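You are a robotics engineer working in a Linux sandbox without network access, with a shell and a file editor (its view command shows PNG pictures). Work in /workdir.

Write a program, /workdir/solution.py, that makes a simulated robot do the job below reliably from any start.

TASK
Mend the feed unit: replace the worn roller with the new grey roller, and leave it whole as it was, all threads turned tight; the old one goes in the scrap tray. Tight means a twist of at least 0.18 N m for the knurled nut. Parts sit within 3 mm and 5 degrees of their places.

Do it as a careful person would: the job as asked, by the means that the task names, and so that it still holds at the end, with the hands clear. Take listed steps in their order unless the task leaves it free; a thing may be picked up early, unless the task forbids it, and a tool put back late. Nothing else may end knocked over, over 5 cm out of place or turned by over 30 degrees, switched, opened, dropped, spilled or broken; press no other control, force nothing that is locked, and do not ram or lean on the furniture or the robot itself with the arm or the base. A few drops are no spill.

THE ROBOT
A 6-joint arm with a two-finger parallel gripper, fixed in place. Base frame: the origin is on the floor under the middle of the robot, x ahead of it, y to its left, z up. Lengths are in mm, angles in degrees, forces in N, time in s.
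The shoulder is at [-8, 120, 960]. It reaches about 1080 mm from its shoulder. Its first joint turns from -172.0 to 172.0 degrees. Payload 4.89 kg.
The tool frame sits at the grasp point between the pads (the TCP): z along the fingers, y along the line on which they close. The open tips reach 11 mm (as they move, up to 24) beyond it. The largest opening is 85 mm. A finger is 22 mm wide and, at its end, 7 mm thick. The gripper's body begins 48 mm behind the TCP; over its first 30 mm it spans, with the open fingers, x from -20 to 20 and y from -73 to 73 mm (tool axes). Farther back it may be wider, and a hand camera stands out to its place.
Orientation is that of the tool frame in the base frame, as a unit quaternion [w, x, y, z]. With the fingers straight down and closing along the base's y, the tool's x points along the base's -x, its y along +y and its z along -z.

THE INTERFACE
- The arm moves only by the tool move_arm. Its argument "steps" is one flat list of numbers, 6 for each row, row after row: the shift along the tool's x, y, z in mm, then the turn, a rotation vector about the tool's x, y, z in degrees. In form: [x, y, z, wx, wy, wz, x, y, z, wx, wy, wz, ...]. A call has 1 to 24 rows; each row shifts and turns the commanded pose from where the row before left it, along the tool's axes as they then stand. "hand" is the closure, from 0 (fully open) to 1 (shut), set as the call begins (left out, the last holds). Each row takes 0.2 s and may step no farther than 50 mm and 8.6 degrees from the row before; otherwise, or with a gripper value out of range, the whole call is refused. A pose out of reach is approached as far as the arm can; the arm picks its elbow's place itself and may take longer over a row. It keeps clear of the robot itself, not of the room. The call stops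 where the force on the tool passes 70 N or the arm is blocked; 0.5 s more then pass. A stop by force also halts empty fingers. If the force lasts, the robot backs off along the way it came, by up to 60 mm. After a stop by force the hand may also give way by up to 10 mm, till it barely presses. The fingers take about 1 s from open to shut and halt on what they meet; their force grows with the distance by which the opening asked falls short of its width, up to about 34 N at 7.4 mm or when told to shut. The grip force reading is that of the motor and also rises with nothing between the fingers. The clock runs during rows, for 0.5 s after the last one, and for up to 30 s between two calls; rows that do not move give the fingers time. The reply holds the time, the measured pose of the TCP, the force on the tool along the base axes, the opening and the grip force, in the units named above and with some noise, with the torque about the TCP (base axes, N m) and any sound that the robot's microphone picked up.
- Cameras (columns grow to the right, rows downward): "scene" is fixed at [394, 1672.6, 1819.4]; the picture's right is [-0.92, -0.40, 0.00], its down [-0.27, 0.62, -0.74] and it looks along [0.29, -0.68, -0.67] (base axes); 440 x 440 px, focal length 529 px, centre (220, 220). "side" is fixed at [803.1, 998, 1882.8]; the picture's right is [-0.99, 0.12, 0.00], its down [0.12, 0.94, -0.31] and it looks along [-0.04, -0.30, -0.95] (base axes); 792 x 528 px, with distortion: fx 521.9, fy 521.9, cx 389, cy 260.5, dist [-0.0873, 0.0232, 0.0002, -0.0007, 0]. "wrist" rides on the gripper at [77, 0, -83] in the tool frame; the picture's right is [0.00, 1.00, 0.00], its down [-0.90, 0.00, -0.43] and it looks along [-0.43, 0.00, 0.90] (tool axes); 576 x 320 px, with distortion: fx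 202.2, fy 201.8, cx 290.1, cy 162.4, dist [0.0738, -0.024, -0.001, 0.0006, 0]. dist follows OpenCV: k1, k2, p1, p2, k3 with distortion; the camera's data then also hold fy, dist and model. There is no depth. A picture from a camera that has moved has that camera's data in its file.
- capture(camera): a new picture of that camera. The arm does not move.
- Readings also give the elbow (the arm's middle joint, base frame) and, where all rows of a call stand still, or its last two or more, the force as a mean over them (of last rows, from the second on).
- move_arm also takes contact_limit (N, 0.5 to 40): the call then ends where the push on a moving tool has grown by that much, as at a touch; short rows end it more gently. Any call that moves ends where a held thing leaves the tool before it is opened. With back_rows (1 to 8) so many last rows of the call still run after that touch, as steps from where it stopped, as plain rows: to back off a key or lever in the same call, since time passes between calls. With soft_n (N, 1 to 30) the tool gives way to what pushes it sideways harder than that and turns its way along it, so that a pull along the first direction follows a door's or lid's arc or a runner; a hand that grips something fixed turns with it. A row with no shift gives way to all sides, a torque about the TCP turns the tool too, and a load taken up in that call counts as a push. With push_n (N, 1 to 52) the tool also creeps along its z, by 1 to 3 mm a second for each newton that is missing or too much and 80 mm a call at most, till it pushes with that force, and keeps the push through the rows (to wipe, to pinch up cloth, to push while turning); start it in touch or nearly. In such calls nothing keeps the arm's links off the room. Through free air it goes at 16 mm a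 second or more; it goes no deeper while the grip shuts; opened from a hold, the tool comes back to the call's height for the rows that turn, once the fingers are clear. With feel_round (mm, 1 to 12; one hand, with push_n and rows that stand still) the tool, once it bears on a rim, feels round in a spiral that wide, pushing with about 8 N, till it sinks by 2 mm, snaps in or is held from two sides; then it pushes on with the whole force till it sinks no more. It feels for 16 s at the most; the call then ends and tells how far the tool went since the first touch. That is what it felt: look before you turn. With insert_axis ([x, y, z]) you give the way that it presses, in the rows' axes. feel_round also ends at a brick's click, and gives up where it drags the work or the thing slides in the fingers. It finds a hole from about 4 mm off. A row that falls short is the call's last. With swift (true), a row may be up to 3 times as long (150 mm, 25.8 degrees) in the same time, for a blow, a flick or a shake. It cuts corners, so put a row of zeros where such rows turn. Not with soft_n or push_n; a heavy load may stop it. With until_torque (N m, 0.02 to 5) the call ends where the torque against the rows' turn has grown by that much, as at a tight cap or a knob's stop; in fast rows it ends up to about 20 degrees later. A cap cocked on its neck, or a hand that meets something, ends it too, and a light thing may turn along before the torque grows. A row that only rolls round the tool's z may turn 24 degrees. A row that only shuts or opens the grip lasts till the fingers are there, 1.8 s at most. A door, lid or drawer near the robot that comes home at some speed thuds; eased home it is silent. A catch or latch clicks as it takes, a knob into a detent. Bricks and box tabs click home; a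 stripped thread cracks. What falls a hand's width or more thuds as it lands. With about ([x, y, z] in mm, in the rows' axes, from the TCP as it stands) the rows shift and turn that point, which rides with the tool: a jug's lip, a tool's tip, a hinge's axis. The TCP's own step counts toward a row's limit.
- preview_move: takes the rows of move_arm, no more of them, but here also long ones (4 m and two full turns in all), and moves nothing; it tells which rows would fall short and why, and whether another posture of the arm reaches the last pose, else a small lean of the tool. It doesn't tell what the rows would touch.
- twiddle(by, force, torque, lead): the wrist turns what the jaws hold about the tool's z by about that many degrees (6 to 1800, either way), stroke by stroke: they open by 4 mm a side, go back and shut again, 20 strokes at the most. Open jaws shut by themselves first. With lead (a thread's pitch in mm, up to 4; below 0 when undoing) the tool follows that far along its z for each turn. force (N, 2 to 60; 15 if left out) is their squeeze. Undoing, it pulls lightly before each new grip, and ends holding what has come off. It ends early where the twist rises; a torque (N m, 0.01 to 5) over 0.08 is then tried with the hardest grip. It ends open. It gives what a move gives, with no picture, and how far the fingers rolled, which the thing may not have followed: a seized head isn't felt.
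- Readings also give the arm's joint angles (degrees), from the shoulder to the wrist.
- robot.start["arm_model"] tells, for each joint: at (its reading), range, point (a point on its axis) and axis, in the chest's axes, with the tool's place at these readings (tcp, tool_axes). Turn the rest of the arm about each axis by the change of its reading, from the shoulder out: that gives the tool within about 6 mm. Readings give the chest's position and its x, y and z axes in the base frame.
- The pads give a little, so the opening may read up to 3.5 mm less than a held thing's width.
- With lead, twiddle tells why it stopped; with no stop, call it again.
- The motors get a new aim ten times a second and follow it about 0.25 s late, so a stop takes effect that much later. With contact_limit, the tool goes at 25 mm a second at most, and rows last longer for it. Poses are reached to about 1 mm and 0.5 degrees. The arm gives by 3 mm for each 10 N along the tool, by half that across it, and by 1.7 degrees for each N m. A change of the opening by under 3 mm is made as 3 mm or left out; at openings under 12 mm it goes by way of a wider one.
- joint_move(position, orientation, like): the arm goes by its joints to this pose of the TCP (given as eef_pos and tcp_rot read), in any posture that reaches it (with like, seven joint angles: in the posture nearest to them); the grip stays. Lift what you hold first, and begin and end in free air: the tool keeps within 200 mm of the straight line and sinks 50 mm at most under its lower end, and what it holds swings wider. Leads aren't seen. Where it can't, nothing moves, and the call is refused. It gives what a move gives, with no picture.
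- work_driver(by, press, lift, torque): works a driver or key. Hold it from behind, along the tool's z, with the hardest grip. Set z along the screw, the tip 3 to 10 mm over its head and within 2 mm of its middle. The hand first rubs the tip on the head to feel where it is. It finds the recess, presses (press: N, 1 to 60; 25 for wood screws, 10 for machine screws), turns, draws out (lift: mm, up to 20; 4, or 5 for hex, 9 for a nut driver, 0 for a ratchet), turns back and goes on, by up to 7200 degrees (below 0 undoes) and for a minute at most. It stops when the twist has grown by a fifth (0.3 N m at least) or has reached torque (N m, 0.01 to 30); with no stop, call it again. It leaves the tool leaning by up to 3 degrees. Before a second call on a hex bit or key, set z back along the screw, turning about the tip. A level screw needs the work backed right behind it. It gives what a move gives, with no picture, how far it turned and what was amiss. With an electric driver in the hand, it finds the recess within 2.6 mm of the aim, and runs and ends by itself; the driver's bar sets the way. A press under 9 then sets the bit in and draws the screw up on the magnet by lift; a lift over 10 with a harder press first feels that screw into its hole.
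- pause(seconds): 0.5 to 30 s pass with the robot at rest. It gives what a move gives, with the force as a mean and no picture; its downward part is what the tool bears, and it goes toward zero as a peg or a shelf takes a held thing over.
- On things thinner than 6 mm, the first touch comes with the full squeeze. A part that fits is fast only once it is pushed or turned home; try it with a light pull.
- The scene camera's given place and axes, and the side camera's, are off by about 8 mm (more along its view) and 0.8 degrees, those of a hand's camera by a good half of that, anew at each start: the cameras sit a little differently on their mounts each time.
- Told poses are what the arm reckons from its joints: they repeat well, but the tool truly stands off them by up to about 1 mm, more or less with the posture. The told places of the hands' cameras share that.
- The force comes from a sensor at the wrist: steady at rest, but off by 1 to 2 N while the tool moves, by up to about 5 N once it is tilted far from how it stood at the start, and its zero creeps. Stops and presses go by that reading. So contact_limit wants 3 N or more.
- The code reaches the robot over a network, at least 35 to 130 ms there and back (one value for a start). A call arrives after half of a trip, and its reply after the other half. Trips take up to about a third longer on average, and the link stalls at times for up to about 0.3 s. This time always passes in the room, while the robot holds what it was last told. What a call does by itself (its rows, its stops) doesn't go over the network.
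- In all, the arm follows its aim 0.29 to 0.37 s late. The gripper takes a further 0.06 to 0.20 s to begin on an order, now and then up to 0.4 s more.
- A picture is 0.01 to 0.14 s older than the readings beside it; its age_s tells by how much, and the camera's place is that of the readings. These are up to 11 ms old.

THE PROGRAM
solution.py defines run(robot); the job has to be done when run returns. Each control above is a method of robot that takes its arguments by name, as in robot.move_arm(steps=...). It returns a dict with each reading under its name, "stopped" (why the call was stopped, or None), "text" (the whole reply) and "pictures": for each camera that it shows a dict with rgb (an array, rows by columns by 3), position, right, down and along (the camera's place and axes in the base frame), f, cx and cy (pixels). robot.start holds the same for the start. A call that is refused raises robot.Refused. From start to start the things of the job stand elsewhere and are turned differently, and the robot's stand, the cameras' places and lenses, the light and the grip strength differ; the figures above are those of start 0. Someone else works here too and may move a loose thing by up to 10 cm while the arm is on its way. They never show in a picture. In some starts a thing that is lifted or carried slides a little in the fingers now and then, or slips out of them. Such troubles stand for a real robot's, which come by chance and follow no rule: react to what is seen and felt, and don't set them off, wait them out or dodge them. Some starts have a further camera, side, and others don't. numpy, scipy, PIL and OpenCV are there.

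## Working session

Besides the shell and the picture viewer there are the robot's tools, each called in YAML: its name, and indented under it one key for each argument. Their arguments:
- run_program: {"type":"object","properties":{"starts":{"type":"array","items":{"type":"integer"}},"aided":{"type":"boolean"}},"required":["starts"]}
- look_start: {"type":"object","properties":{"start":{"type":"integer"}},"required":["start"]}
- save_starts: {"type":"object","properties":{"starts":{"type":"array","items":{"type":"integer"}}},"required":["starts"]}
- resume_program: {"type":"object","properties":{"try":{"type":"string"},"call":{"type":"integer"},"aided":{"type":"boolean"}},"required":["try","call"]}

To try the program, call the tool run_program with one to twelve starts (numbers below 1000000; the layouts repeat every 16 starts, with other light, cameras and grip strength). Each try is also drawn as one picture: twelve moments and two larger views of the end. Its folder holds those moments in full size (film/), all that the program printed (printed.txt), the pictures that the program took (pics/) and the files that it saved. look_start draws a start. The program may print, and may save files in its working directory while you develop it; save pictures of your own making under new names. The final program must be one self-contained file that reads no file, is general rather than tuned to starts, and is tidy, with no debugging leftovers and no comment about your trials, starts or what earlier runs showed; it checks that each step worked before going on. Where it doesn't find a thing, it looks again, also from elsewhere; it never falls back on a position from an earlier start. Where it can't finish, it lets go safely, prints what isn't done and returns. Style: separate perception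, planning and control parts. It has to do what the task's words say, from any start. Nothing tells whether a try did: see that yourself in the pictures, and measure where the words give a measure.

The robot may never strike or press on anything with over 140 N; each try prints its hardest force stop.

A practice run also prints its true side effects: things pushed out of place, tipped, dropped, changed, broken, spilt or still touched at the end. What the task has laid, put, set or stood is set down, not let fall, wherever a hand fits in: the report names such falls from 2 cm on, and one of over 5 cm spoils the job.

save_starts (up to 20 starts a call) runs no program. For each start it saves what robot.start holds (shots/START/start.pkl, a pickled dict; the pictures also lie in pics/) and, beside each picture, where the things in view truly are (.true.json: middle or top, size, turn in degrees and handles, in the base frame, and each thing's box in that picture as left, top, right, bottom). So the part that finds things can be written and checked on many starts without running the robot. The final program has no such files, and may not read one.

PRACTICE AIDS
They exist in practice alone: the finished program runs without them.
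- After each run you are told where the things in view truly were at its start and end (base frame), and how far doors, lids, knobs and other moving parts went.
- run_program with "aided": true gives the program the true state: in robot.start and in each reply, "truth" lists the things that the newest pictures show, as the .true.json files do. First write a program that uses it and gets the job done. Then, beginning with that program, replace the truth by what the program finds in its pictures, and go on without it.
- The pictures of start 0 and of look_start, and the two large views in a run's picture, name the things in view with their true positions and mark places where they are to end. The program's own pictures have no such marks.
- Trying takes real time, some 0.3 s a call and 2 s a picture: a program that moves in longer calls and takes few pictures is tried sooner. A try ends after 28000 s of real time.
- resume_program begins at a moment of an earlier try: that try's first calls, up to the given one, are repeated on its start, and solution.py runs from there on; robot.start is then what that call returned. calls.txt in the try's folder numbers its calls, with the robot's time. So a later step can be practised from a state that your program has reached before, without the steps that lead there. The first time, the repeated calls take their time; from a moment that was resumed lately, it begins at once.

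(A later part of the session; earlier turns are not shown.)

run_program:
  starts: [16,21]
  aided: true

```text
start 16: the program ran to its end; ended at 1111 s after 751 calls; force stops 0; side effects: none; picture: runs/013_start16/film.png
truly, at the start (base frame, mm): feed unit middle [581.0, 523.0, 831.0], turned -49.0 degrees; drive gear middle [581.0, 523.0, 807.0], turned -49.0 degrees; grey roller middle [726.0, 470.0, 800.0], turned 150.0 degrees; brass bush middle [581.0, 523.0, 858.0], turned -49.0 degrees; bridge plate middle [581.0, 523.0, 869.0], turned -49.0 degrees; knurled nut middle [547.0, 563.0, 881.0], turned -49.0 degrees; knurled nut middle [615.0, 484.0, 881.0], turned -49.0 degrees; worn roller middle [581.0, 523.0, 832.0], turned -49.0 degrees; scrap top [837.0, 369.0, 784.0], turned -60.0 degrees; feed unit leaflet middle [359.0, 768.0, 913.0], turned -47.0 degrees
truly, at the end (base frame, mm): feed unit middle [581.0, 523.0, 831.0], turned -49.0 degrees; drive gear middle [581.0, 523.0, 807.0], turned -49.0 degrees; grey roller middle [581.0, 523.0, 832.0], turned -107.0 degrees; bridge plate middle [581.0, 524.0, 869.0], turned -48.0 degrees; knurled nut middle [547.0, 562.0, 881.0], turned 144.0 degrees; knurled nut middle [615.0, 484.0, 881.0], turned -88.0 degrees; worn roller middle [838.0, 369.0, 804.0], turned -149.0 degrees; scrap top [837.0, 369.0, 784.0], turned -60.0 degrees; tan leather offcut middle [675.0, 788.0, 781.0], turned -15.0 degrees; feed unit leaflet middle [359.0, 768.0, 913.0], turned -47.0 degrees; scrap tray middle [837.0, 369.0, 794.0], turned -60.0 degrees; chestnut leather offcut middle [884.0, 601.0, 781.0], turned -95.0 degrees; wide knurled knob middle [820.0, 752.0, 813.0], turned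 to 0.0 degrees (shut -180.0, open 180.0); chestnut trial strip middle [590.0, 838.0, 781.0], turned -49.0 degrees; spindle feed knob middle [857.0, 709.0, 808.0], turned to 0.0 degrees (shut -180.0, open 180.0); brown leather middle [749.0, 848.0, 879.0], turned to 0.6 degrees (shut 0.0, open 80.0)
truly, parts that move: foot lift lever turns from 0 (shut) to 60 (open) degrees: -0 at the start, -0 to -0 on the way, -0 at the end; brown leather turns from 0 (shut) to 80 (open) degrees: 0.6 at the start, -0 to 0.6 on the way, 0.6 at the end; thickness dial turns from -60 (shut) to 120 (open) degrees: 0 at the start, 0 to 0 on the way, 0 at the end; presser foot slides from 0 (shut) to 8 (open) mm: 0.4 at the start, 0.4 to 0.4 on the way, 0.4 at the end; small knurled knob turns from -180 (shut) to 180 (open) degrees: 0 at the start, 0 to 0 on the way, 0 at the end; skiver switch turns from 9 (shut) to -9 (open) degrees: 9 at the start, 9 to 9 on the way, 9 at the end; spindle feed knob turns from -180 (shut) to 180 (open) degrees: 0 at the start, 0 to 0 on the way, 0 at the end; wide knurled knob turns from -180 (shut) to 180 (open) degrees: 0 at the start, 0 to 0 on the way, 0 at the end
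Trying again: it slipped out of the fingers
Trying again: the knurled nut didn't go on
Done: the grey roller is in, both nuts are tight and the worn roller is in the tray.
sim 1111 real 1465 cpu 26 calls 751

start 21: the program ran to its end; ended at 860 s after 544 calls; force stops 0; side effects: none; picture: runs/013_start21/film.png
truly, at the start (base frame, mm): feed unit middle [633.0, 657.0, 831.0], turned 20.0 degrees; drive gear middle [633.0, 657.0, 807.0], turned 20.0 degrees; grey roller middle [674.0, 548.0, 800.0], turned 126.0 degrees; bridge plate middle [633.0, 657.0, 869.0], turned 20.0 degrees; knurled nut middle [584.0, 639.0, 881.0], turned 20.0 degrees; knurled nut middle [681.0, 675.0, 881.0], turned 20.0 degrees; worn roller middle [633.0, 657.0, 832.0], turned 20.0 degrees; scrap top [774.0, 342.0, 784.0], turned -54.0 degrees; feed unit leaflet middle [242.0, 819.0, 913.0], turned -43.0 degrees
truly, at the end (base frame, mm): feed unit middle [629.0, 652.0, 831.0], turned 25.0 degrees; drive gear middle [629.0, 651.0, 807.0], turned 25.0 degrees; grey roller middle [630.0, 652.0, 832.0], turned -139.0 degrees; bridge plate middle [630.0, 652.0, 869.0], turned 25.0 degrees; knurled nut middle [582.0, 630.0, 881.0], turned 119.0 degrees; knurled nut middle [677.0, 673.0, 881.0], turned -145.0 degrees; worn roller middle [775.0, 339.0, 804.0], turned -134.0 degrees; scrap top [774.0, 342.0, 784.0], turned -54.0 degrees; brown leather middle [678.0, 848.0, 879.0], turned to 0.6 degrees (shut 0.0, open 80.0); wide knurled knob middle [749.0, 752.0, 813.0], turned to 0.0 degrees (shut -180.0, open 180.0); small knurled knob middle [683.0, 830.0, 839.0], turned to 0.0 degrees (shut -180.0, open 180.0); spindle feed knob middle [787.0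, 709.0, 808.0], turned to 0.0 degrees (shut -180.0, open 180.0); foot lift lever middle [718.0, 870.0, 1037.0], turned to -0.0 degrees (shut 0.0, open 60.0); tan leather offcut middle [605.0, 788.0, 781.0], turned -15.0 degrees; tan leather pocket middle [698.0, 868.0, 892.0], turned -45.0 degrees; brown leather middle [717.0, 887.0, 904.0], turned to -0.5 degrees (shut 0.0, open 80.0)
truly, parts that move: foot lift lever turns from 0 (shut) to 60 (open) degrees: -0 at the start, -0 to -0 on the way, -0 at the end; brown leather turns from 0 (shut) to 80 (open) degrees: 0.6 at the start, 0.6 to 0.6 on the way, 0.6 at the end; thickness dial turns from -60 (shut) to 120 (open) degrees: 0 at the start, 0 to 0 on the way, 0 at the end; small knurled knob turns from -180 (shut) to 180 (open) degrees: 0 at the start, 0 to 0 on the way, 0 at the end; presser foot slides from 0 (shut) to 8 (open) mm: 0.4 at the start, 0.4 to 0.4 on the way, 0.4 at the end; wide knurled knob turns from -180 (shut) to 180 (open) degrees: 0 at the start, 0 to 0 on the way, 0 at the end; spindle feed knob turns from -180 (shut) to 180 (open) degrees: 0 at the start, 0 to 0 on the way, 0 at the end; brown leather turns from 0 (shut) to 80 (open) degrees: 0.6 at the start, 0.6 to 0.6 on the way, 0.6 at the end
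Trying again: the grey roller is not where it was
Trying again: the brass bush is not where it was
Done: the grey roller is in, both nuts are tight and the worn roller is in the tray.
sim 860 real 1159 cpu 26 calls 544
```

View /workdir/runs/013_start16/film.png

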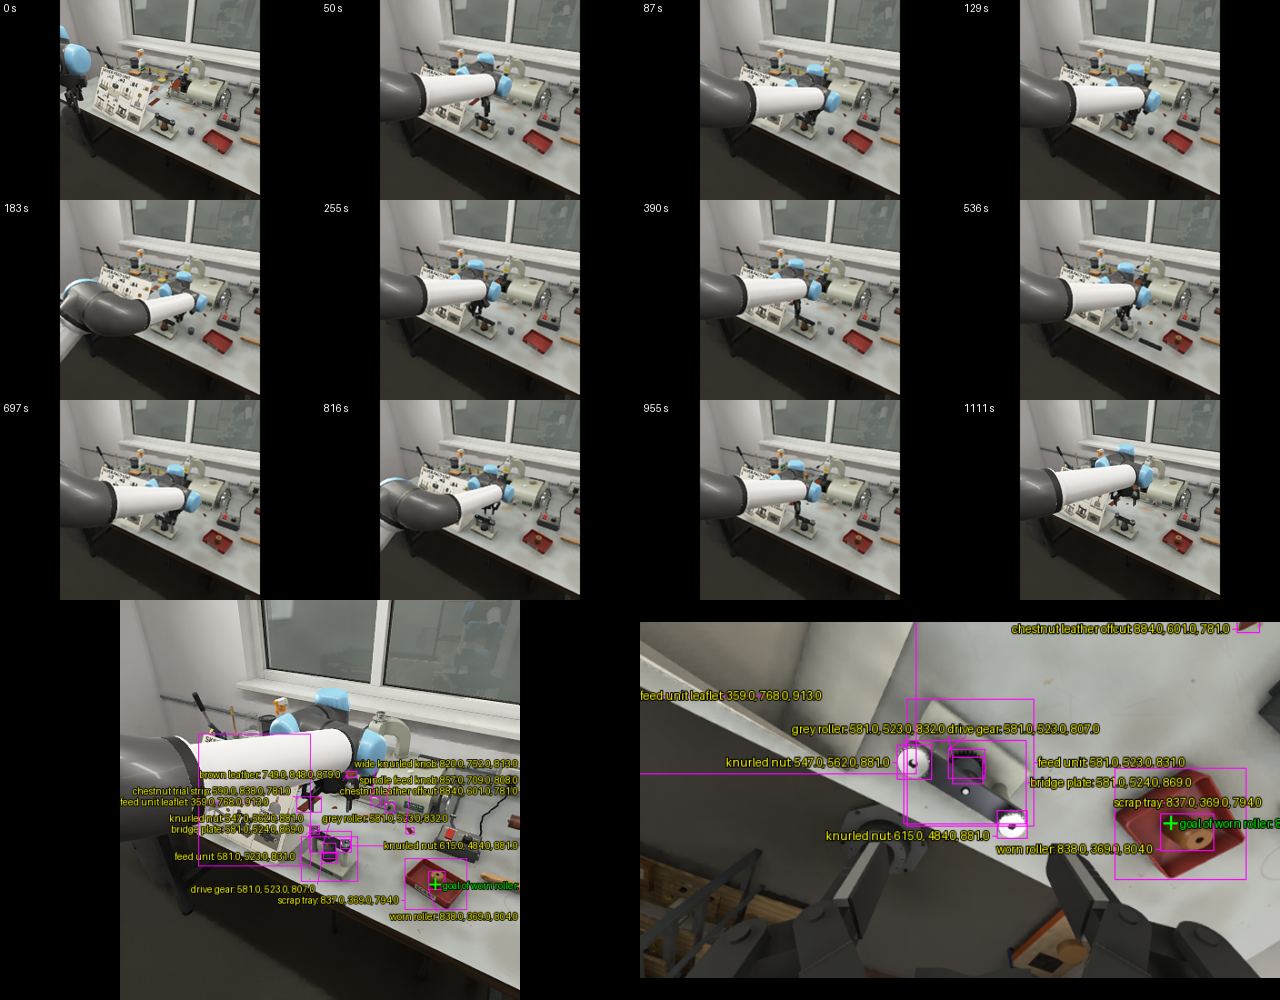

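```bash
cd /workdir; ls runs/013_start16; grep -v ' \. ' runs/013_start16/log.txt | grep -v '> travel\|> descend' | cut -c1-230 | head -150
```

```text
calls.txt
dev.pkl
film
film.png
log.txt
pics
printed.txt
solution.py
   0    0.0  > survey 
   1    1.0   > find_unit 
   3    5.4    > stereo_views 
  11   11.0   > stereo_views 
  19   23.6   > stereo_views 
  27   31.5   = calibrate  [580.7 524.2 776.1 y130.7 t0.0] [-3.44, -0.36, -0.32, 0.01, 0.21, -0.28] err [-0.3  1.2 -3.9] yaw -49.0 tilt 0 0.57/672 0.18/661 0.18/606 0.21/573 0.21/680 0.56/2801 cpu 1.6
  27   31.5   > look_around 
  35   49.9   = calibrate  [580.5 524.3 776.6 y130.8 t0.0] [-3.4, -1.02, -0.33, -0.08, 0.23, -0.37] err [-0.5  1.3 -3.4] yaw -49.0 tilt 0 0.55/3321 cpu 1.2
  35   49.9   > touch_unit 
  40   60.6   = candidates scrap tray [('0.48', '[838.8 368.9 793.8 y120.9 t0.0]', 'err [ 1.8 -0.1 -0.2] yaw -60.0 tilt 0')]  cpu 0.8
  40   60.6   = candidates grey roller [('0.66', '[726.5 471.0 799.8 y0.0 t0.0]', 'err [ 0.5  1.  -0.2] yaw 150.0 tilt 0')]  cpu 0.8
  40   60.6  > take_off knurled nut-1
  40   60.6   > draw_unit_near 
  40   60.6   > unscrew knurled nut-1
  40   60.6    > reach_for_nut knurled nut-1
  40   60.6     > hover_over 
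  42   63.9      = track_unit  True [580.0 524.1 779.8 y130.8 t0.0] err [-1.   1.1 -0.2] yaw -49.0 tilt 0 0.56/247 0.43/254 cpu 0.1
 103  176.3    > comes_off 
 105  179.7   > park 
 105  179.7    > set_down 
 107  185.5     > let_go 
 110  188.3     = track knurled nut-1 True [687.3 561.1 786.8 y120.0 t0.0] err [-0.7  1.1 -0.2] yaw 132.0 tilt 0 0.51/75 0.51/75 cpu 0.0
 110  188.3  > take_off knurled nut1
 110  188.3   > draw_unit_near 
 110  188.3   > unscrew knurled nut1
 110  188.3    > reach_for_nut knurled nut1
 110  188.3     > hover_over 
 112  191.5      = track_unit  True [580.6 524.0 779.8 y130.9 t0.0] err [-0.4  1.  -0.2] yaw -49.0 tilt 0 0.58/265 0.58/265 cpu 0.2
 273  416.7    > comes_off 
 275  420.1   > park 
 275  420.1    > set_down 
 277  426.2     > let_go 
 280  429.2     = track knurled nut1 True [639.9 620.4 786.8 y179.8 t0.0] err [-0.1  0.4 -0.2] yaw 76.0 tilt 0 0.59/75 0.60/75 cpu 0.0
 280  429.2  > take_off bridge plate
 280  429.2   > draw_unit_near 
 280  429.2   > lift_off bridge plate
 280  429.2    > reach_for bridge plate
 280  429.2     > hover_over 
 282  431.6      = track_unit  True [581.1 523.8 779.8 y130.7 t0.0] err [ 0.1  0.8 -0.2] yaw -49.0 tilt 0 0.62/168 0.62/166 cpu 0.1
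 290  442.7   > park 
 290  442.7    > set_down 
 292  449.2     > let_go 
 295  452.3     = track bridge plate True [688.4 393.5 784.3 y134.9 t0.0] err [-0.6  0.5  0.3] yaw -45.0 tilt 0 0.63/222 0.63/222 cpu 0.0
 295  452.3  > take_off brass bush
 295  452.3   > draw_unit_near 
 295  452.3   > lift_off brass bush
 295  452.3    > reach_for brass bush
 295  452.3     > hover_over 
 297  455.1      = track_unit  True [580.9 523.7 779.8 y131.0 t0.0] err [-0.1  0.7 -0.2] yaw -49.0 tilt 0 0.52/303 0.52/303 cpu 0.1
 304  467.1   > park 
 304  467.1    > set_down 
 306  474.1     > let_go 
 309  477.1     = track brass bush True [760.8 548.6 785.8 y135.0 t0.0] err [-0.2  0.6 -0.2] yaw -45.0 tilt 0 0.81/73 0.81/73 cpu 0.0
 309  477.1  > take_off worn roller
 309  477.1   > draw_unit_near 
 309  477.1   > lift_off worn roller
 309  477.1    > reach_for worn roller
 309  477.1     > hover_over 
 311  480.0      = track_unit  True [580.6 524.2 779.8 y131.0 t0.0] err [-0.4  1.2 -0.2] yaw -49.0 tilt 0 0.51/310 0.51/309 cpu 0.1
 318  495.3  > scrap worn roller
 320  500.2   = held worn roller was [-0.1 -0.0 5.0 y180.0 t0.0] now [-0.1 -0.0 5.6 y-180.0 t3.6] err [ 0.9  0.8 -1. ] yaw -149.0 tilt 0 0.27/113 0.15/115 0.03/111 0.08/109 0.08/109 0.02/110 0.04/109
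 321  500.2   = track scrap tray True [838.7 371.1 793.8 y120.1 t0.0] err [ 1.7  2.1 -0.2] yaw -60.0 tilt 0 0.56/158 0.56/158 cpu 0.0
 321  500.2   > set_down 
 323  504.8    > let_go 
 326  508.4    = track worn roller True [838.5 369.8 803.8 y30.1 t0.0] err [ 0.5  0.8 -0.2] yaw -149.0 tilt 0 0.52/106 0.51/106 cpu 0.0
 326  508.4  > fit grey roller
 326  508.4   > draw_unit_near 
 326  508.4   > fetch grey roller
 326  508.4    > pick grey roller
 329  511.6     = track grey roller True [725.6 470.9 799.8 y0.0 t0.0] err [-0.4  0.9 -0.2] yaw 150.0 tilt 0 0.67/105 0.68/105 cpu 0.0
 332  516.1     = track grey roller True [726.6 471.4 799.8 y0.0 t0.0] err [ 0.6  1.4 -0.2] yaw 150.0 tilt 0 0.47/171 0.47/171 cpu 0.0
 334  519.5   > put_on grey roller
 334  519.5    > hover_over 
 336  523.8     = held grey roller was [-1.3 0.0 4.3 y180.0 t0.1] now [-1.3 -0.0 4.1 y180.0 t0.4] err [-0.8  1.3  0. ] yaw -109.0 tilt 0 0.46/116 0.22/117 0.14/117 0.04/109 0.04/109 0.02/107 0.04/108
 337  523.8     = track_unit  True [581.0 523.8 779.8 y130.8 t0.0] err [-0.   0.8 -0.2] yaw -49.0 tilt 0 0.56/255 0.56/255 cpu 0.1
 342  532.2   > let_go 
 345  535.8   = is_seated grey roller True err [-0.   0.8 -0.2] yaw -108.0 tilt 0 0.51/107 cpu 0.0
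 345  535.8  > fit brass bush
 345  535.8   > draw_unit_near 
 345  535.8   > fetch brass bush
 345  535.8    > pick brass bush
 348  540.0     = track brass bush True [760.8 548.8 785.8 y135.0 t0.0] err [-0.2  0.8 -0.2] yaw -45.0 tilt 0 0.79/71 0.78/71 cpu 0.0
 354  546.3     = track brass bush True [760.5 549.1 785.8 y135.0 t0.0] err [-0.5  1.1 -0.2] yaw -45.0 tilt 0 0.72/93 0.71/93 cpu 0.0
 356  549.4     ! pick Mishap('it slipped out of the fingers')
 356  549.4    ! fetch Mishap('it slipped out of the fingers')
 356  549.4   ! fit Mishap('it slipped out of the fingers')
 356  549.4  > recover 
 358  553.6  > search brass bush
 358  553.6   > look_around 
 365  563.6   = candidates brass bush [('0.69', '[767.5 555.1 785.8 y0.0 t0.0]', 'err [ 0.5  1.1 -0.2] yaw -39.0 tilt 0')]  cpu 0.3
 365  563.6  > fit brass bush
 365  563.6   > draw_unit_near 
 365  563.6   > fetch brass bush
 365  563.6    > pick brass bush
 368  567.9     = track brass bush True [766.9 555.0 785.8 y0.0 t0.0] err [-0.1  1.  -0.2] yaw -39.0 tilt 0 0.70/71 0.71/71 cpu 0.0
 374  574.1     = track brass bush True [766.9 554.6 785.8 y0.0 t0.0] err [-0.1  0.6 -0.2] yaw -39.0 tilt 0 0.69/92 0.69/92 cpu 0.0
 376  577.4   > put_on brass bush
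 376  577.4    > hover_over 
 378  581.5     = held brass bush was [-0.3 0.0 20.2 y0.0 t0.1] now [-0.3 -0.0 20.4 y0.0 t1.0] err [-0.2  0.3 -0.5] yaw 24.0 tilt 0 0.65/65 0.65/65 0.06/64 0.06/65
 379  581.5     = track_unit  True [580.6 524.1 779.8 y130.7 t0.0] err [-0.4  1.1 -0.2] yaw -49.0 tilt 0 0.53/255 0.53/255 cpu 0.1
 382  586.3   > let_go 
 385  589.3   = is_seated brass bush True err [-0.4  0.1 -0.2] yaw 24.0 tilt 0 0.68/74 cpu 0.0
 385  589.3  > fit bridge plate
 385  589.3   > draw_unit_near 
 385  589.3   > fetch bridge plate
 385  589.3    > pick bridge plate
 388  593.0     = track bridge plate True [689.0 393.1 784.3 y135.0 t0.0] err [0.  0.1 0.3] yaw -45.0 tilt 0 0.63/216 0.63/216 cpu 0.0
 394  598.9     = track bridge plate True [689.6 392.5 784.3 y135.0 t0.0] err [ 0.6 -0.5  0.3] yaw -45.0 tilt 0 0.46/262 0.50/263 cpu 0.0
 396  602.1   > put_on bridge plate
 396  602.1    > hover_over 
 398  606.0     = held bridge plate was [-1.2 0.0 20.7 y0.0 t0.1] now [-1.2 -0.0 22.0 y-0.0 t1.2] err [ 0.3 -0.6 -1.5] yaw -49.0 tilt 0 0.34/202 0.33/202 0.17/204
 399  606.0     = track_unit  True [581.5 524.2 779.8 y131.6 t0.0] err [ 0.5  1.2 -0.2] yaw -49.0 tilt 0 0.63/126 0.63/126 cpu 0.1
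 404  612.6   > let_go 
 407  615.4   = is_seated bridge plate True err [0.5 0.2 0.3] yaw -48.0 tilt 0 0.60/189 cpu 0.0
 407  615.4  > fit knurled nut-1
 407  615.4   > draw_unit_near 
 407  615.4   > fetch knurled nut-1
 407  615.4    > pick knurled nut-1
 410  618.9     = track knurled nut-1 True [687.6 560.1 786.8 y120.0 t0.0] err [-0.4  0.1 -0.2] yaw 132.0 tilt 0 0.58/74 0.58/74 cpu 0.0
 416  625.2     = track knurled nut-1 True [687.9 560.0 786.8 y120.0 t0.0] err [-0.1  0.  -0.2] yaw 132.0 tilt 0 0.61/95 0.61/95 cpu 0.0
 418  628.5   > put_on knurled nut-1
 418  628.5    > hover_over 
 421  635.1     = held knurled nut was [0.1 -0.0 18.9 y0.0 t0.2] now [0.1 -0.0 16.5 y-0.0 t0.0] err [ 0.6 -0.5  2.2] yaw -58.0 tilt 0 0.52/70 0.10/70 0.15/70 0.15/70 0.15/71
 422  635.1     = track_unit  True [580.6 524.3 779.8 y130.8 t0.0] err [-0.4  1.3 -0.2] yaw -49.0 tilt 0 0.49/153 0.49/153 cpu 0.1
 431  650.9    ! put_on Mishap("the knurled nut didn't go on")
 431  650.9   ! fit Mishap("the knurled nut didn't go on")
 431  650.9  > recover 
 431  650.9   > park 
 431  650.9    > set_down 
 433  656.4     > let_go 
 436  659.3     = track knurled nut-1 True [688.2 428.9 787.3 y-60.3 t0.0] err [0.2 0.9 0.3] yaw -61.0 tilt 0 0.52/76 0.51/76 cpu 0.0
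 436  659.3  > fit knurled nut-1
 436  659.3   > draw_unit_near 
 436  659.3   > fetch knurled nut-1
 436  659.3    > pick knurled nut-1
 439  661.8     = track knurled nut-1 True [688.2 428.9 787.3 y-60.3 t0.0] err [0.2 0.9 0.3] yaw -61.0 tilt 0 0.57/74 0.57/74 cpu 0.0
 445  667.8     = track knurled nut-1 True [688.1 429.2 787.3 y-60.3 t0.0] err [0.1 1.2 0.3] yaw -61.0 tilt 0 0.52/97 0.52/97 cpu 0.0
 447  671.3   > put_on knurled nut-1
 447  671.3    > hover_over 
 449  674.1     = held knurled nut was [0.0 0.0 18.7 y0.0 t0.2] now [0.0 -0.0 18.6 y0.0 t1.4] err [-0.8  1.1  0.7] yaw -60.0 tilt 0 0.58/69 0.58/69 0.07/66 0.19/68 0.19/68
 450  674.1     = track_unit  True [581.0 524.3 779.8 y131.0 t0.0] err [-0.   1.3 -0.2] yaw -49.0 tilt 0 0.52/150 0.52/150 cpu 0.1
 458  687.2   > screw_down knurled nut-1
 535  813.6   = is_seated knurled nut-1 True err [ 0.1  1.1 -0.2] yaw -88.0 tilt 0 0.50/81 cpu 0.0
 535  813.6  > fit knurled nut1
 535  813.6   > draw_unit_near 
 535  813.6   > fetch knurled nut1
 535  813.6    > pick knurled nut1
 538  818.0     = track knurled nut1 True [640.3 620.4 786.8 y179.8 t0.0] err [ 0.3  0.4 -0.2] yaw 76.0 tilt 0 0.60/75 0.60/75 cpu 0.0
 544  824.2     = track knurled nut1 True [640.2 621.0 786.8 y179.8 t0.0] err [ 0.2  1.  -0.2] yaw 76.0 tilt 0 0.49/97 0.48/97 cpu 0.0
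 546  827.7   > put_on knurled nut1
```

```bash
cd /workdir; L=runs/013_start16/log.txt; awk '$1>=35 && $1<=58' $L | grep ' \. ' | cut -c1-170; echo ...;  awk '$1>=100 && $1<=110' $L | grep ' \. '| cut -c1-170; echo ...; awk '$1>=348 && $1<=358' $L | grep ' \. '| cut -c1-190; echo ...; awk '$1>=416 && $1<=433' $L | grep ' \. '| cut -c1-210; echo ...; awk '$1>=450 && $1<=462' $L | grep ' \. '| cut -c1-190; echo ...; awk '$1>=515 && $1<=535' $L | grep ' \. '| cut -c1-190
```

```text
  36   54.2     . 11 {'swift': True} [615.1, 485.3, 933.7] y31 t0.2 F [-0.1, -0.2, 0.4] Mz 0.0 o 85.2 
  37   56.3    . 1 {'hand': 1.0} [615.1, 485.3, 933.7] y31 t0.2 F [-0.2, 0.2, 0.4] Mz 0.01 o 0.0 
  38   59.2    . 14 {'contact_limit': 4.0} [614.5, 485.3, 911.7] y31 t0.2 F [0.4, -0.1, 1.0] Mz 0.0 o 0.0 stopped in row 12: the force on the tool changed by as much as w
  39   60.6    . 3 {'swift': False} [614.4, 485.1, 933.2] y31 t0.2 F [-0.1, 0.0, -0.3] Mz 0.0 o 0.0 
  41   63.9       . 2 {'swift': True} [614.5, 485.1, 925.1] y31 t0.2 F [0.1, -0.2, 0.4] Mz 0.02 o 0.0 
  43   65.7     . 1 {'hand': 0.58} [614.5, 485.1, 925.1] y31 t0.2 F [0.1, -0.3, 0.2] Mz 0.01 o 36.0 
  44   67.7      . 6 {'contact_limit': 5.0} [613.3, 484.6, 899.1] y31 t0.2 F [-0.1, 0.0, 0.6] Mz 0.01 o 36.0 
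  45   68.7      . 1  [614.8, 484.3, 899.2] y31 t0.2 F [0.0, 0.2, 0.2] Mz 0.01 o 36.0 
  46   69.6      . 1  [614.0, 485.5, 899.3] y31 t0.2 F [-0.2, 0.0, -0.1] Mz 0.01 o 36.0 
  47   70.6      . 1  [613.5, 484.6, 899.1] y31 t0.2 F [0.0, 0.0, 0.1] Mz 0.01 o 36.0 
  48   72.0     . 1 {'hand': 1.0} [614.2, 483.7, 899.2] y31 t0.3 F [1.1, -2.3, 0.5] Mz -0.02 o 25.5 
  49   73.0     . 1  [614.2, 483.7, 899.2] y31 t0.3 F [0.0, 0.3, 0.1] Mz -0.02 o 25.5 
  50   74.4     . 1 {'hand': 0.58} [614.2, 483.7, 899.2] y31 t0.3 F [-0.2, 0.0, 0.1] Mz 0.01 o 36.5 
  51   76.2    . 5  [614.2, 483.7, 899.2] y-59 t0.1 F [0.2, -0.1, -0.1] Mz 0.01 o 36.5 
  52   77.8    . 1 {'hand': 1.0} [614.5, 483.9, 899.2] y-59 t0.1 F [1.6, 1.0, 0.5] Mz -0.01 o 25.5 
  53   80.2    . 8  [614.6, 483.8, 899.7] y121 t0.1 F [2.9, 0.2, 0.2] Mz -0.02 o 25.5 
  54   81.5    . 1 {'hand': 0.58} [613.6, 483.9, 899.8] y121 t0.1 F [0.1, 0.3, 0.2] Mz 0.01 o 36.0 
  55   84.1    . 9  [613.6, 483.8, 899.7] y-59 t0.1 F [-0.2, -0.5, -0.2] Mz 0.0 o 36.0 
  56   85.7    . 1 {'hand': 1.0} [614.2, 484.2, 899.7] y-59 t0.3 F [2.2, 0.9, 0.0] Mz -0.02 o 25.2 
  57   86.7    . 1  [614.2, 484.2, 899.7] y-59 t0.3 F [0.4, -0.2, 0.1] Mz -0.02 o 25.2 
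  58   89.1    . 8  [614.8, 483.5, 900.2] y121 t0.2 F [0.5, -3.7, 0.0] Mz -0.01 o 25.2 
...
 100  169.6    . 1 {'hand': 0.58} [614.5, 483.6, 905.3] y121 t0.1 F [0.0, -0.2, 0.2] Mz 0.0 o 36.0 
 101  172.1    . 9  [614.5, 483.7, 905.3] y-59 t0.1 F [-0.2, -0.3, 0.2] Mz 0.01 o 36.0 
 102  173.9    . 1 {'hand': 1.0} [614.5, 483.8, 905.3] y-59 t0.1 F [0.0, 0.0, 0.1] Mz 0.01 o 25.2 
 103  176.3    . 8  [614.4, 483.7, 905.3] y121 t0.1 F [-0.2, -0.2, 0.0] Mz 0.01 o 25.2 
 104  178.3     . 6 {'contact_limit': 4.0} [614.4, 483.7, 911.4] y121 t0.1 F [-0.2, 0.1, -0.5] Mz 0.0 o 25.2 
 105  179.7    . 3 {'swift': False} [614.3, 483.9, 923.6] y121 t0.1 F [0.0, 0.3, -0.7] Mz -0.01 o 25.2 
 106  182.8      . 11 {'swift': False} [687.8, 559.8, 826.9] y120 t0.3 F [-0.3, -0.5, 0.0] Mz 0.0 o 25.2 
 107  185.5     . 10 {'contact_limit': 4.0} [687.7, 559.8, 805.4] y120 t0.3 F [0.0, 0.5, 1.3] Mz 0.01 o 25.2 stopped in row 10: the force on the tool changed by as much a
 108  186.7      . 1 {'hand': 0.55} [687.6, 559.8, 805.4] y120 t0.3 F [-0.3, 0.3, 0.4] Mz 0.02 o 38.0 
 109  188.3      . 4 {'swift': False} [687.4, 559.8, 841.0] y120 t0.3 F [0.0, 0.3, -0.1] Mz 0.01 o 38.0 
...
 349  541.5     . 3 {'swift': False} [762.4, 548.3, 827.2] y130 t0.3 F [-0.5, 0.1, 0.7] Mz 0.01 o 33.5 
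 350  543.3      . 5 {'contact_limit': 5.0} [762.3, 548.1, 805.4] y130 t0.2 F [-0.1, 0.1, 0.6] Mz 0.02 o 33.5 
 351  544.3      . 1  [761.2, 548.6, 805.7] y130 t0.3 F [0.4, 0.2, 0.7] Mz 0.02 o 33.5 
 352  545.3      . 1  [761.2, 548.6, 805.6] y130 t0.3 F [0.1, 0.4, 0.4] Mz 0.02 o 33.5 
 353  546.3      . 1  [760.0, 548.9, 805.7] y130 t0.3 F [0.1, 0.1, 0.4] Mz 0.01 o 33.5 
 355  547.8     . 1 {'hand': 1.0} [760.0, 548.9, 805.8] y130 t0.3 F [-0.3, 0.1, 0.5] Mz 0.02 o 22.0 
 356  549.4     . 5 {'swift': False} [760.3, 549.0, 830.5] y130 t0.3 F [-0.3, 0.1, -0.4] Mz 0.01 o 0.0 stopped in row 5: the held thing left the tool; the commanded pose is 
 357  550.8   . 1 {'hand': 0.91} [760.2, 549.0, 830.5] y130 t0.3 F [-0.5, 0.4, 0.1] Mz 0.0 o 8.0 
 358  553.6   . 10 {'contact_limit': 15.0} [760.3, 548.8, 875.2] y130 t0.3 F [-0.4, 0.0, -0.1] Mz 0.0 o 8.0 
...
 417  626.7     . 1 {'hand': 1.0} [688.0, 559.9, 805.7] y-50 t0.2 F [0.2, 0.3, 0.4] Mz 0.02 o 26.0 
 418  628.5     . 5 {'swift': False} [688.0, 560.0, 830.5] y-50 t0.2 F [-0.3, 0.1, -0.6] Mz 0.0 o 26.0 
 419  634.1      . 24 {'swift': False} [616.5, 485.6, 925.9] y121 t0.3 F [-0.3, 0.1, -0.5] Mz 0.02 o 26.0 
 420  635.1      . 1 {'swift': False} [616.5, 485.6, 925.7] y121 t0.1 F [-0.3, 0.2, -0.6] Mz 0.01 o 26.0 
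 423  636.8    . 3 {'swift': False} [614.9, 485.4, 910.5] y120 t0.1 F [-0.2, 0.0, -0.5] Mz 0.02 o 26.0 
 424  638.0    . 2  [614.9, 484.2, 905.6] y120 t0.1 F [-1.7, -1.8, 3.8] Mz 0.01 o 26.0 
 425  639.0    . 1  [614.9, 484.3, 905.6] y120 t0.1 F [0.3, -4.0, 4.1] Mz 0.01 o 26.0 
 426  640.0    . 1  [614.9, 484.3, 905.6] y120 t0.4 F [1.6, -6.7, 4.1] Mz 0.0 o 26.0 
 427  641.4    . 3 {'contact_limit': 5.0} [614.9, 484.4, 905.5] y120 t0.6 F [0.6, -3.7, 0.2] Mz 0.02 o 26.0 stopped in row 3: the force on the tool changed by as much as was aske
 428  646.8    . 2 {'push_n': 10, 'feel_round': 3.5} [614.8, 484.2, 905.2] y120 t0.6 F [0.6, 0.7, 1.2] Mz 0.03 o 26.0 stopped in row 2: it sank and bears again, or is held from two sides; 
 429  647.9    . 1  [614.7, 484.6, 907.3] y120 t0.6 F [-0.9, 0.1, -0.1] Mz 0.01 o 26.0 
 430  649.3    . 3 {'contact_limit': 5.0} [614.5, 484.5, 905.1] y120 t0.6 F [-0.1, -0.4, 0.5] Mz 0.03 o 26.0 stopped in row 3: the force on the tool changed by as much as was aske
 431  650.9    . 4 {'contact_limit': 12.0} [614.0, 485.5, 923.1] y120 t0.3 F [-0.1, 0.0, -0.8] Mz 0.02 o 26.0 
 432  653.7      . 10 {'swift': False} [688.1, 428.3, 825.4] y120 t0.3 F [-0.2, -0.1, 0.0] Mz 0.01 o 26.0 
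 433  656.4     . 10 {'contact_limit': 4.0} [688.1, 428.3, 805.3] y120 t0.3 F [-0.1, -0.1, 1.0] Mz 0.03 o 26.0 stopped in row 10: the force on the tool changed by as much as was ask
...
 451  675.8    . 3 {'swift': False} [615.4, 485.8, 912.3] y121 t0.1 F [-0.4, 0.1, -0.3] Mz 0.02 o 26.0 
 452  677.0    . 2  [614.6, 484.9, 905.8] y121 t0.2 F [-2.1, 0.0, 1.0] Mz 0.02 o 26.0 
 453  678.0    . 1  [614.6, 484.9, 905.8] y121 t0.2 F [-1.8, 0.0, 1.1] Mz 0.02 o 26.0 
 454  679.0    . 1  [614.6, 484.9, 905.8] y121 t0.2 F [-4.8, -2.7, 0.7] Mz 0.0 o 26.0 
 455  680.3    . 3 {'contact_limit': 5.0} [614.6, 484.9, 905.8] y121 t0.2 F [-1.1, 0.2, 0.5] Mz 0.0 o 26.0 stopped in row 3: the force on the tool changed by as much as was aske
 456  684.1   . 15  [615.7, 482.9, 905.2] y-59 t0.3 F [-0.1, -6.2, 0.8] Mz 0.04 o 26.0 
 457  685.0   . 1  [615.7, 482.9, 905.2] y-59 t0.3 F [0.0, -6.4, 0.4] Mz 0.04 o 26.0 
 458  687.2   . 1 {'hand': 0.58} [615.7, 482.8, 905.2] y-59 t0.3 F [-0.3, 0.0, 0.2] Mz 0.01 o 35.5 
 459  688.4    . 2  [615.6, 485.3, 899.4] y-59 t0.3 F [-0.1, 0.3, 0.0] Mz 0.01 o 35.5 
 460  690.8    . 8  [615.6, 485.1, 899.7] y121 t0.4 F [-0.2, 0.2, -0.2] Mz 0.01 o 35.5 
 461  692.4    . 1 {'hand': 1.0} [614.8, 484.6, 899.8] y121 t0.3 F [-3.0, -1.7, 0.8] Mz 0.01 o 25.5 
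 462  693.4    . 1  [614.8, 484.6, 899.8] y121 t0.3 F [-3.2, -1.7, 0.7] Mz 0.01 o 25.5 
...
 515  784.8    . 1 {'hand': 1.0} [615.3, 484.0, 900.1] y121 t0.1 F [-0.7, 0.0, 0.1] Mz 0.0 o 26.0 
 516  790.0    . 20 {'until_torque': 0.15} [615.3, 483.9, 899.6] y-59 t0.1 F [-0.2, 0.5, 3.2] Mz 0.07 o 26.0 
 517  791.3    . 1 {'hand': 0.58} [615.4, 483.8, 898.7] y-59 t0.1 F [-0.2, 0.7, 0.4] Mz 0.0 o 35.5 
 518  792.3    . 1  [615.3, 483.9, 899.7] y-59 t0.1 F [-0.4, 0.5, 0.1] Mz -0.01 o 35.5 
 519  794.7    . 8  [615.3, 484.0, 899.9] y121 t0.1 F [-0.3, -0.1, 0.1] Mz 0.0 o 35.5 
 520  796.1    . 1 {'hand': 1.0} [615.3, 484.0, 899.9] y121 t0.1 F [-0.4, -0.1, 0.3] Mz 0.02 o 26.0 
 521  797.4    . 20 {'until_torque': 0.15} [615.3, 484.0, 899.9] y106 t0.2 F [-0.8, -0.1, 1.0] Mz -0.15 o 26.0 stopped in row 3: the torque grew by the amount asked; the commanded p
 522  798.4    . 1  [615.3, 484.0, 899.9] y104 t0.1 F [-0.1, 0.6, 0.3] Mz 0.16 o 26.0 
 523  799.4    . 1  [615.3, 484.0, 899.8] y101 t0.0 F [-0.1, -0.2, 0.5] Mz 0.25 o 26.0 
 524  800.4    . 1  [615.3, 484.0, 899.6] y98 t0.0 F [-0.1, 0.0, 0.0] Mz 0.2 o 26.0 
 525  801.4    . 1  [615.3, 484.0, 899.4] y95 t0.0 F [0.2, 0.5, 0.3] Mz 0.15 o 25.5 
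 526  802.3    . 1  [615.3, 484.1, 899.3] y92 t0.0 F [0.0, 0.0, 0.5] Mz 0.12 o 25.5 
 527  803.3    . 1  [615.3, 484.1, 899.2] y89 t0.0 F [-0.1, 0.0, 0.2] Mz 0.08 o 25.5 
 528  805.3    . 1  [615.3, 484.2, 899.2] y86 t0.0 F [0.1, 0.3, -1.9] Mz 0.1 o 25.2 
 529  806.3    . 1  [615.3, 484.3, 899.2] y83 t0.0 F [0.2, 0.7, -3.9] Mz 0.22 o 25.2 
 530  807.2    . 1  [615.4, 484.4, 899.2] y80 t0.0 F [-0.1, -0.2, -2.9] Mz 0.28 o 25.2 
 531  808.2    . 1  [615.4, 484.4, 899.2] y77 t0.2 F [-0.5, -0.4, -1.8] Mz 0.31 o 25.2 
 532  809.2    . 1  [615.4, 484.1, 899.2] y74 t0.0 F [-1.1, -0.2, -2.3] Mz 0.4 o 25.2 
 533  812.0    . 1 {'hand': 0.58} [615.2, 484.3, 898.2] y73 t0.1 F [-0.1, 0.1, 0.3] Mz 0.01 o 36.0 
 534  813.6    . 4 {'swift': False} [615.2, 484.4, 925.8] y73 t0.1 F [-0.2, 0.3, 0.0] Mz -0.01 o 36.0 
```

```bash
cd /workdir; L=runs/013_start21/log.txt; grep  '= \|!' $L | cut -c1-200 | sed 's/cpu.*//' | awk '{$2="";print}' ; awk '$1>=40 && $1<=54' $L | grep ' \. '| cut -c1-170; tail -26 $L | grep ' \. '| cut -c1-170
```

```text
27  = calibrate [633.9 656.8 776.0 y19.8 t0.0] [-5.16, 0.1, 0.02, -0.03, -0.13, 0.46] err [ 0.9 -0.2 -4. ] yaw 20.0 tilt 0 0.64/556 0.22/508 0.19/751 0.63/554 0.21/658 0.62/2860
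35  = calibrate [633.7 656.0 778.3 y19.8 t0.0] [-5.84, -0.39, -0.89, -0.18, -0.08, 0.55] err [ 0.7 -1. -1.7] yaw 20.0 tilt 0 0.65/3434
40  = candidates scrap tray [('0.62', '[775.6 338.8 794.3 y126.4 t0.0]', '')]
40  = candidates grey roller [('0.77', '[675.1 546.9 800.3 y0.0 t0.0]', 'err [ 1.1 -1.1 0.3] yaw 126.0 tilt 0')]
42  = track_unit True [632.8 656.9 780.3 y19.9 t0.0] err [-0.2 -0.1 0.3] yaw 20.0 tilt 0 0.59/151 0.59/151
53  = track_unit True [617.9 637.1 780.3 y21.9 t0.0] err [ 0.9 -0.9 0.3] yaw 22.0 tilt 0 0.59/165 0.60/164
55  = track_unit True [619.0 637.5 780.3 y21.7 t0.0] err [ 2. -0.5 0.3] yaw 22.0 tilt 0 0.56/171 0.36/170
125  = track knurled nut-1 True [476.5 624.8 787.3 y-45.0 t0.0] err [ 1.5 -1.2 0.3] yaw -151.0 tilt 0 0.59/76 0.59/76
127  = track_unit True [618.3 636.6 780.3 y22.6 t0.0] err [ 1.3 -1.4 0.3] yaw 22.0 tilt 0 0.58/186 0.56/187
198  = track knurled nut1 True [595.6 504.2 787.3 y-44.8 t0.0] err [ 1.6 -0.8 0.3] yaw -151.0 tilt 0 0.64/76 0.64/76
200  = track_unit True [618.4 637.3 780.3 y22.5 t0.0] err [ 1.4 -0.7 0.3] yaw 22.0 tilt 0 0.67/169 0.67/169
212  = track bridge plate True [546.9 720.7 784.8 y29.7 t0.0] err [ 0.9 -1.3 0.8] yaw 30.0 tilt 0 0.67/222 0.67/222
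214  = track_unit True [618.6 637.1 780.3 y22.2 t0.0] err [ 1.6 -0.9 0.3] yaw 22.0 tilt 0 0.55/304 0.55/305
224  = track brass bush True [511.2 540.8 786.3 y15.1 t0.0] err [ 1.2 -0.2 0.3] yaw 17.0 tilt 0 0.77/73 0.77/73
226  = track_unit True [618.6 637.2 780.3 y22.1 t0.0] err [ 1.6 -0.8 0.3] yaw 22.0 tilt 0 0.56/310 0.56/310
236  = held worn roller was [0.6 0.0 5.0 y0.0 t0.0] now [0.6 0.0 6.3 y-0.0 t4.1] err [ 0.3 -0.3 -0.4] yaw -134.0 tilt 0 0.33/113 0.21/114 0.10/114 0.05/109 0.05/109 0.02/109 0.11/108
237  = track scrap tray True [777.4 342.7 794.3 y126.1 t0.0] err [3.4 0.7 0.3] yaw -54.0 tilt 0 0.41/159 0.52/158
242  = track worn roller True [777.4 339.3 801.9 y-135.1 t0.0] err [ 2.4 0.3 -2.1] yaw -134.0 tilt 0 0.66/105 0.66/105
245  = track grey roller False [675.1 546.9 800.3 y0.0 t0.0] err [35.1 70.9 0.3] yaw 125.0 tilt 0 0.01/104 0.01/104
245  ! pick Mishap('the grey roller is not where it was')
245  ! fetch Mishap('the grey roller is not where it was')
245  ! fit Mishap('the grey roller is not where it was')
254  = candidates grey roller [('0.76', '[641.8 475.1 800.3 y0.0 t0.0]', 'err [ 1.8 -0.9 0.3] yaw 125.0 tilt 0')]
257  = track grey roller True [641.2 475.2 800.3 y0.0 t0.0] err [ 1.2 -0.8 0.3] yaw 125.0 tilt 0 0.77/105 0.77/105
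263  = track grey roller True [641.2 475.4 800.3 y0.0 t0.0] err [ 1.2 -0.6 0.3] yaw 125.0 tilt 0 0.49/170 0.49/170
267  = held grey roller was [-0.4 -0.0 4.7 y180.0 t0.0] now [-0.4 0.0 5.8 y180.0 t0.2] err [ 0.8 0.8 -0.4] yaw -133.0 tilt 0 0.28/114 0.27/114 0.17/112 0.04/112 0.10/110 0.04/108 0.04/107
268  = track_unit True [618.1 636.9 780.3 y21.8 t0.0] err [ 1.1 -1.1 0.3] yaw 22.0 tilt 0 0.53/257 0.53/257
276  = is_seated grey roller True err [ 1.1 -1.1 0.3] yaw -134.0 tilt 0 0.57/106
279  = track brass bush True [510.9 540.6 786.3 y15.1 t0.0] err [ 0.9 -0.4 0.3] yaw 17.0 tilt 0 0.83/73 0.83/73
285  = track brass bush False [510.9 540.6 786.3 y15.1 t0.0] err [ 0.9 -0.4 0.3] yaw 17.0 tilt 0 0.83/93 0.84/93
285  ! pick Mishap('the brass bush is not where it was')
285  ! fetch Mishap('the brass bush is not where it was')
285  ! fit Mishap('the brass bush is not where it was')
294  = candidates brass bush [('0.83', '[510.8 540.4 786.3 y0.0 t0.0]', 'err [ 0.8 -0.6 0.3] yaw 17.0 tilt 0')]
297  = track brass bush True [510.9 540.6 786.3 y0.0 t0.0] err [ 0.9 -0.4 0.3] yaw 17.0 tilt 0 0.82/71 0.81/71
303  = track brass bush True [511.3 540.7 786.3 y0.0 t0.0] err [ 1.3 -0.3 0.3] yaw 17.0 tilt 0 0.71/93 0.71/93
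307  = held brass bush was [0.4 -0.0 19.1 y0.0 t0.2] now [0.4 -0.0 18.4 y-0.0 t0.2] err [1.2 0.8 1.1] yaw 37.0 tilt 0 0.38/64 0.37/64 0.19/66 0.19/66
308  = track_unit True [618.9 637.3 780.3 y21.9 t0.0] err [ 1.9 -0.7 0.3] yaw 22.0 tilt 0 0.60/257 0.60/257
316  = is_seated brass bush True err [ 1.9 -0.7 0.3] yaw 41.0 tilt 0 0.45/73
319  = track bridge plate True [546.9 720.7 784.8 y29.7 t0.0] err [ 0.9 -1.3 0.8] yaw 30.0 tilt 0 0.68/220 0.68/220
325  = track bridge plate True [547.0 720.5 784.8 y29.7 t0.0] err [ 1. -1.5 0.8] yaw 30.0 tilt 0 0.65/254 0.65/254
329  = held bridge plate was [-0.3 0.0 20.5 y0.0 t0.0] now [-0.3 0.0 17.7 y0.0 t3.2] err [-0.1 0.2 2.7] yaw 22.0 tilt 0 0.30/215 0.22/202 0.09/199
330  = track_unit True [618.1 637.6 780.3 y22.6 t0.0] err [ 1.1 -0.4 0.3] yaw 22.0 tilt 0 0.70/128 0.70/128
338  = is_seated bridge plate True err [ 0.1 -0.4 0.8] yaw 23.0 tilt 0 0.62/196
341  = track knurled nut-1 True [476.6 625.2 787.3 y-45.0 t0.0] err [ 1.6 -0.8 0.3] yaw -151.0 tilt 0 0.58/74 0.58/74
347  = track knurled nut-1 True [476.2 625.3 787.3 y-45.0 t0.0] err [ 1.2 -0.7 0.3] yaw -151.0 tilt 0 0.57/95 0.57/95
351  = held knurled nut was [-0.5 0.0 19.5 y0.0 t0.1] now [-0.5 0.0 20.4 y0.0 t0.9] err [ 0.4 -0.7 -0. ] yaw 141.0 tilt 0 0.61/68 0.61/68 0.60/68 0.12/69 0.12/69
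352  = track_unit True [618.4 636.9 780.3 y21.9 t0.0] err [ 1.4 -1.1 0.3] yaw 22.0 tilt 0 0.65/251 0.63/252
429  = is_seated knurled nut-1 True err [ 1.2 -0.5 0.3] yaw 117.0 tilt 0 0.71/80
432  = track knurled nut1 True [595.5 504.1 787.3 y-44.8 t0.0] err [ 1.5 -0.9 0.3] yaw -151.0 tilt 0 0.67/75 0.67/75
438  = track knurled nut1 True [595.4 503.9 787.3 y-44.8 t0.0] err [ 1.4 -1.1 0.3] yaw -151.0 tilt 0 0.64/97 0.64/97
442  = held knurled nut was [0.3 0.0 18.5 y0.0 t0.2] now [0.3 0.0 18.5 y-0.0 t1.0] err [ 1.4 -1.5 0.1] yaw -124.0 tilt 0 0.61/65 0.60/65 0.02/64 0.12/67 0.12/67
443  = track_unit True [618.7 636.6 780.3 y22.5 t0.0] err [ 1.7 -1.4 0.3] yaw 22.0 tilt 0 0.65/252 0.48/255
525  = is_seated knurled nut1 True err [-0.2 -0.5 0.3] yaw -147.0 tilt 0 0.67/81
527  = track_unit True [619.1 636.8 780.3 y23.1 t0.0] err [ 0.1 -0.2 0.3] yaw 23.0 tilt 0 0.61/145 0.61/145
539  = track_unit True [630.0 651.5 780.3 y24.3 t0.0] err [ 1. -0.5 0.3] yaw 25.0 tilt 0 0.61/159 0.62/159
  41   64.8       . 3 {'swift': True} [633.9, 656.0, 920.7] y20 t0.0 F [0.1, 0.2, -0.7] Mz 0.0 o 0.0 
  43   66.5     . 1 {'hand': 0.44} [633.9, 656.1, 920.9] y20 t0.1 F [0.0, 0.0, 0.0] Mz 0.0 o 48.0 
  44   70.7      . 17 {'contact_limit': 5.0} [633.1, 656.7, 837.0] y20 t0.0 F [0.0, 0.0, -0.1] Mz 0.0 o 48.0 
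  45   71.6      . 1  [633.0, 656.7, 837.2] y20 t0.1 F [-0.1, -0.1, -0.1] Mz 0.0 o 48.0 
  46   72.5      . 1  [631.9, 657.8, 837.1] y20 t0.1 F [-0.2, -0.4, -0.2] Mz -0.01 o 48.0 
  47   73.5      . 1  [633.0, 656.7, 837.1] y20 t0.1 F [0.1, -0.2, 0.2] Mz 0.0 o 48.0 
  48   75.0     . 1 {'hand': 1.0} [633.0, 656.8, 837.3] y20 t0.0 F [0.2, 0.2, 0.5] Mz 0.0 o 36.0 
  49   77.8     . 10 {'contact_limit': 30.0} [617.3, 637.6, 838.0] y20 t0.8 F [9.1, 10.6, -0.1] Mz -0.01 o 36.0 
  50   78.7     . 1  [617.4, 637.7, 838.0] y20 t0.7 F [5.8, 6.2, 0.0] Mz 0.0 o 36.0 
  51   80.5     . 1 {'hand': 0.44} [617.4, 637.8, 838.3] y20 t0.7 F [0.2, 0.2, -0.4] Mz -0.01 o 47.6 
  52   82.9     . 8 {'swift': False} [615.3, 635.8, 921.0] y20 t0.0 F [-0.1, -0.3, -0.1] Mz -0.01 o 47.6 
  54   84.5       . 3 {'swift': True} [570.1, 617.4, 925.9] y41 t0.1 F [0.5, 0.0, 0.0] Mz 0.0 o 47.6 
 524  829.5    . 4 {'swift': False} [666.4, 657.2, 925.3] y107 t0.2 F [0.0, -0.6, -0.7] Mz 0.0 o 36.0 
 526  831.8     . 7 {'swift': True} [618.8, 636.4, 920.9] y23 t0.3 F [0.1, -0.4, -0.3] Mz 0.0 o 36.0 
 528  833.3   . 1 {'hand': 0.44} [618.9, 636.3, 920.8] y23 t0.3 F [0.5, -0.4, -0.2] Mz 0.0 o 48.0 
 529  837.4    . 17 {'contact_limit': 5.0} [619.0, 636.4, 837.3] y23 t0.2 F [0.3, -0.3, 0.1] Mz 0.01 o 48.0 
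 530  838.3    . 1  [619.0, 636.4, 837.6] y23 t0.2 F [-0.1, -0.3, -0.1] Mz 0.0 o 48.0 
 531  839.3    . 1  [618.9, 637.4, 837.5] y23 t0.2 F [0.0, -0.6, -0.2] Mz 0.0 o 48.0 
 532  840.2    . 1  [619.9, 636.3, 837.5] y23 t0.2 F [0.0, -0.1, -0.1] Mz 0.01 o 48.0 
 533  841.8   . 1 {'hand': 1.0} [619.6, 636.8, 837.7] y24 t0.3 F [-1.2, 2.3, 0.1] Mz 0.01 o 35.6 
 534  842.7   . 1  [619.6, 636.8, 837.7] y24 t0.3 F [-1.0, 2.2, 0.1] Mz 0.02 o 35.6 
 535  845.2   . 9 {'contact_limit': 30.0} [632.7, 653.7, 837.5] y24 t0.6 F [-10.1, -14.0, 5.8] Mz 0.03 o 34.8 
 536  846.2   . 1  [632.7, 653.7, 837.5] y24 t0.6 F [-7.0, -9.7, 1.3] Mz 0.03 o 34.8 
 537  847.9   . 1 {'hand': 0.44} [632.7, 653.6, 837.4] y24 t0.6 F [0.4, -0.5, -0.6] Mz 0.0 o 48.0 
 538  850.2   . 8 {'swift': False} [634.0, 656.8, 921.2] y24 t0.3 F [0.0, -0.4, -0.3] Mz -0.01 o 48.0 
 540  853.3    . 10 {'swift': True} [630.1, 650.8, 980.1] y-100 t0.4 F [0.5, -0.3, -0.5] Mz -0.01 o 48.0 
 541  854.9   . 1 {'hand': 0.0} [630.1, 650.8, 980.3] y-100 t0.4 F [0.5, -0.5, -0.4] Mz -0.01 o 84.8 
 543  859.6    . 19 {'swift': True} [630.2, 651.0, 980.5] y-180 t0.1 F [-0.1, -0.2, -0.8] Mz 0.0 o 84.8 
```

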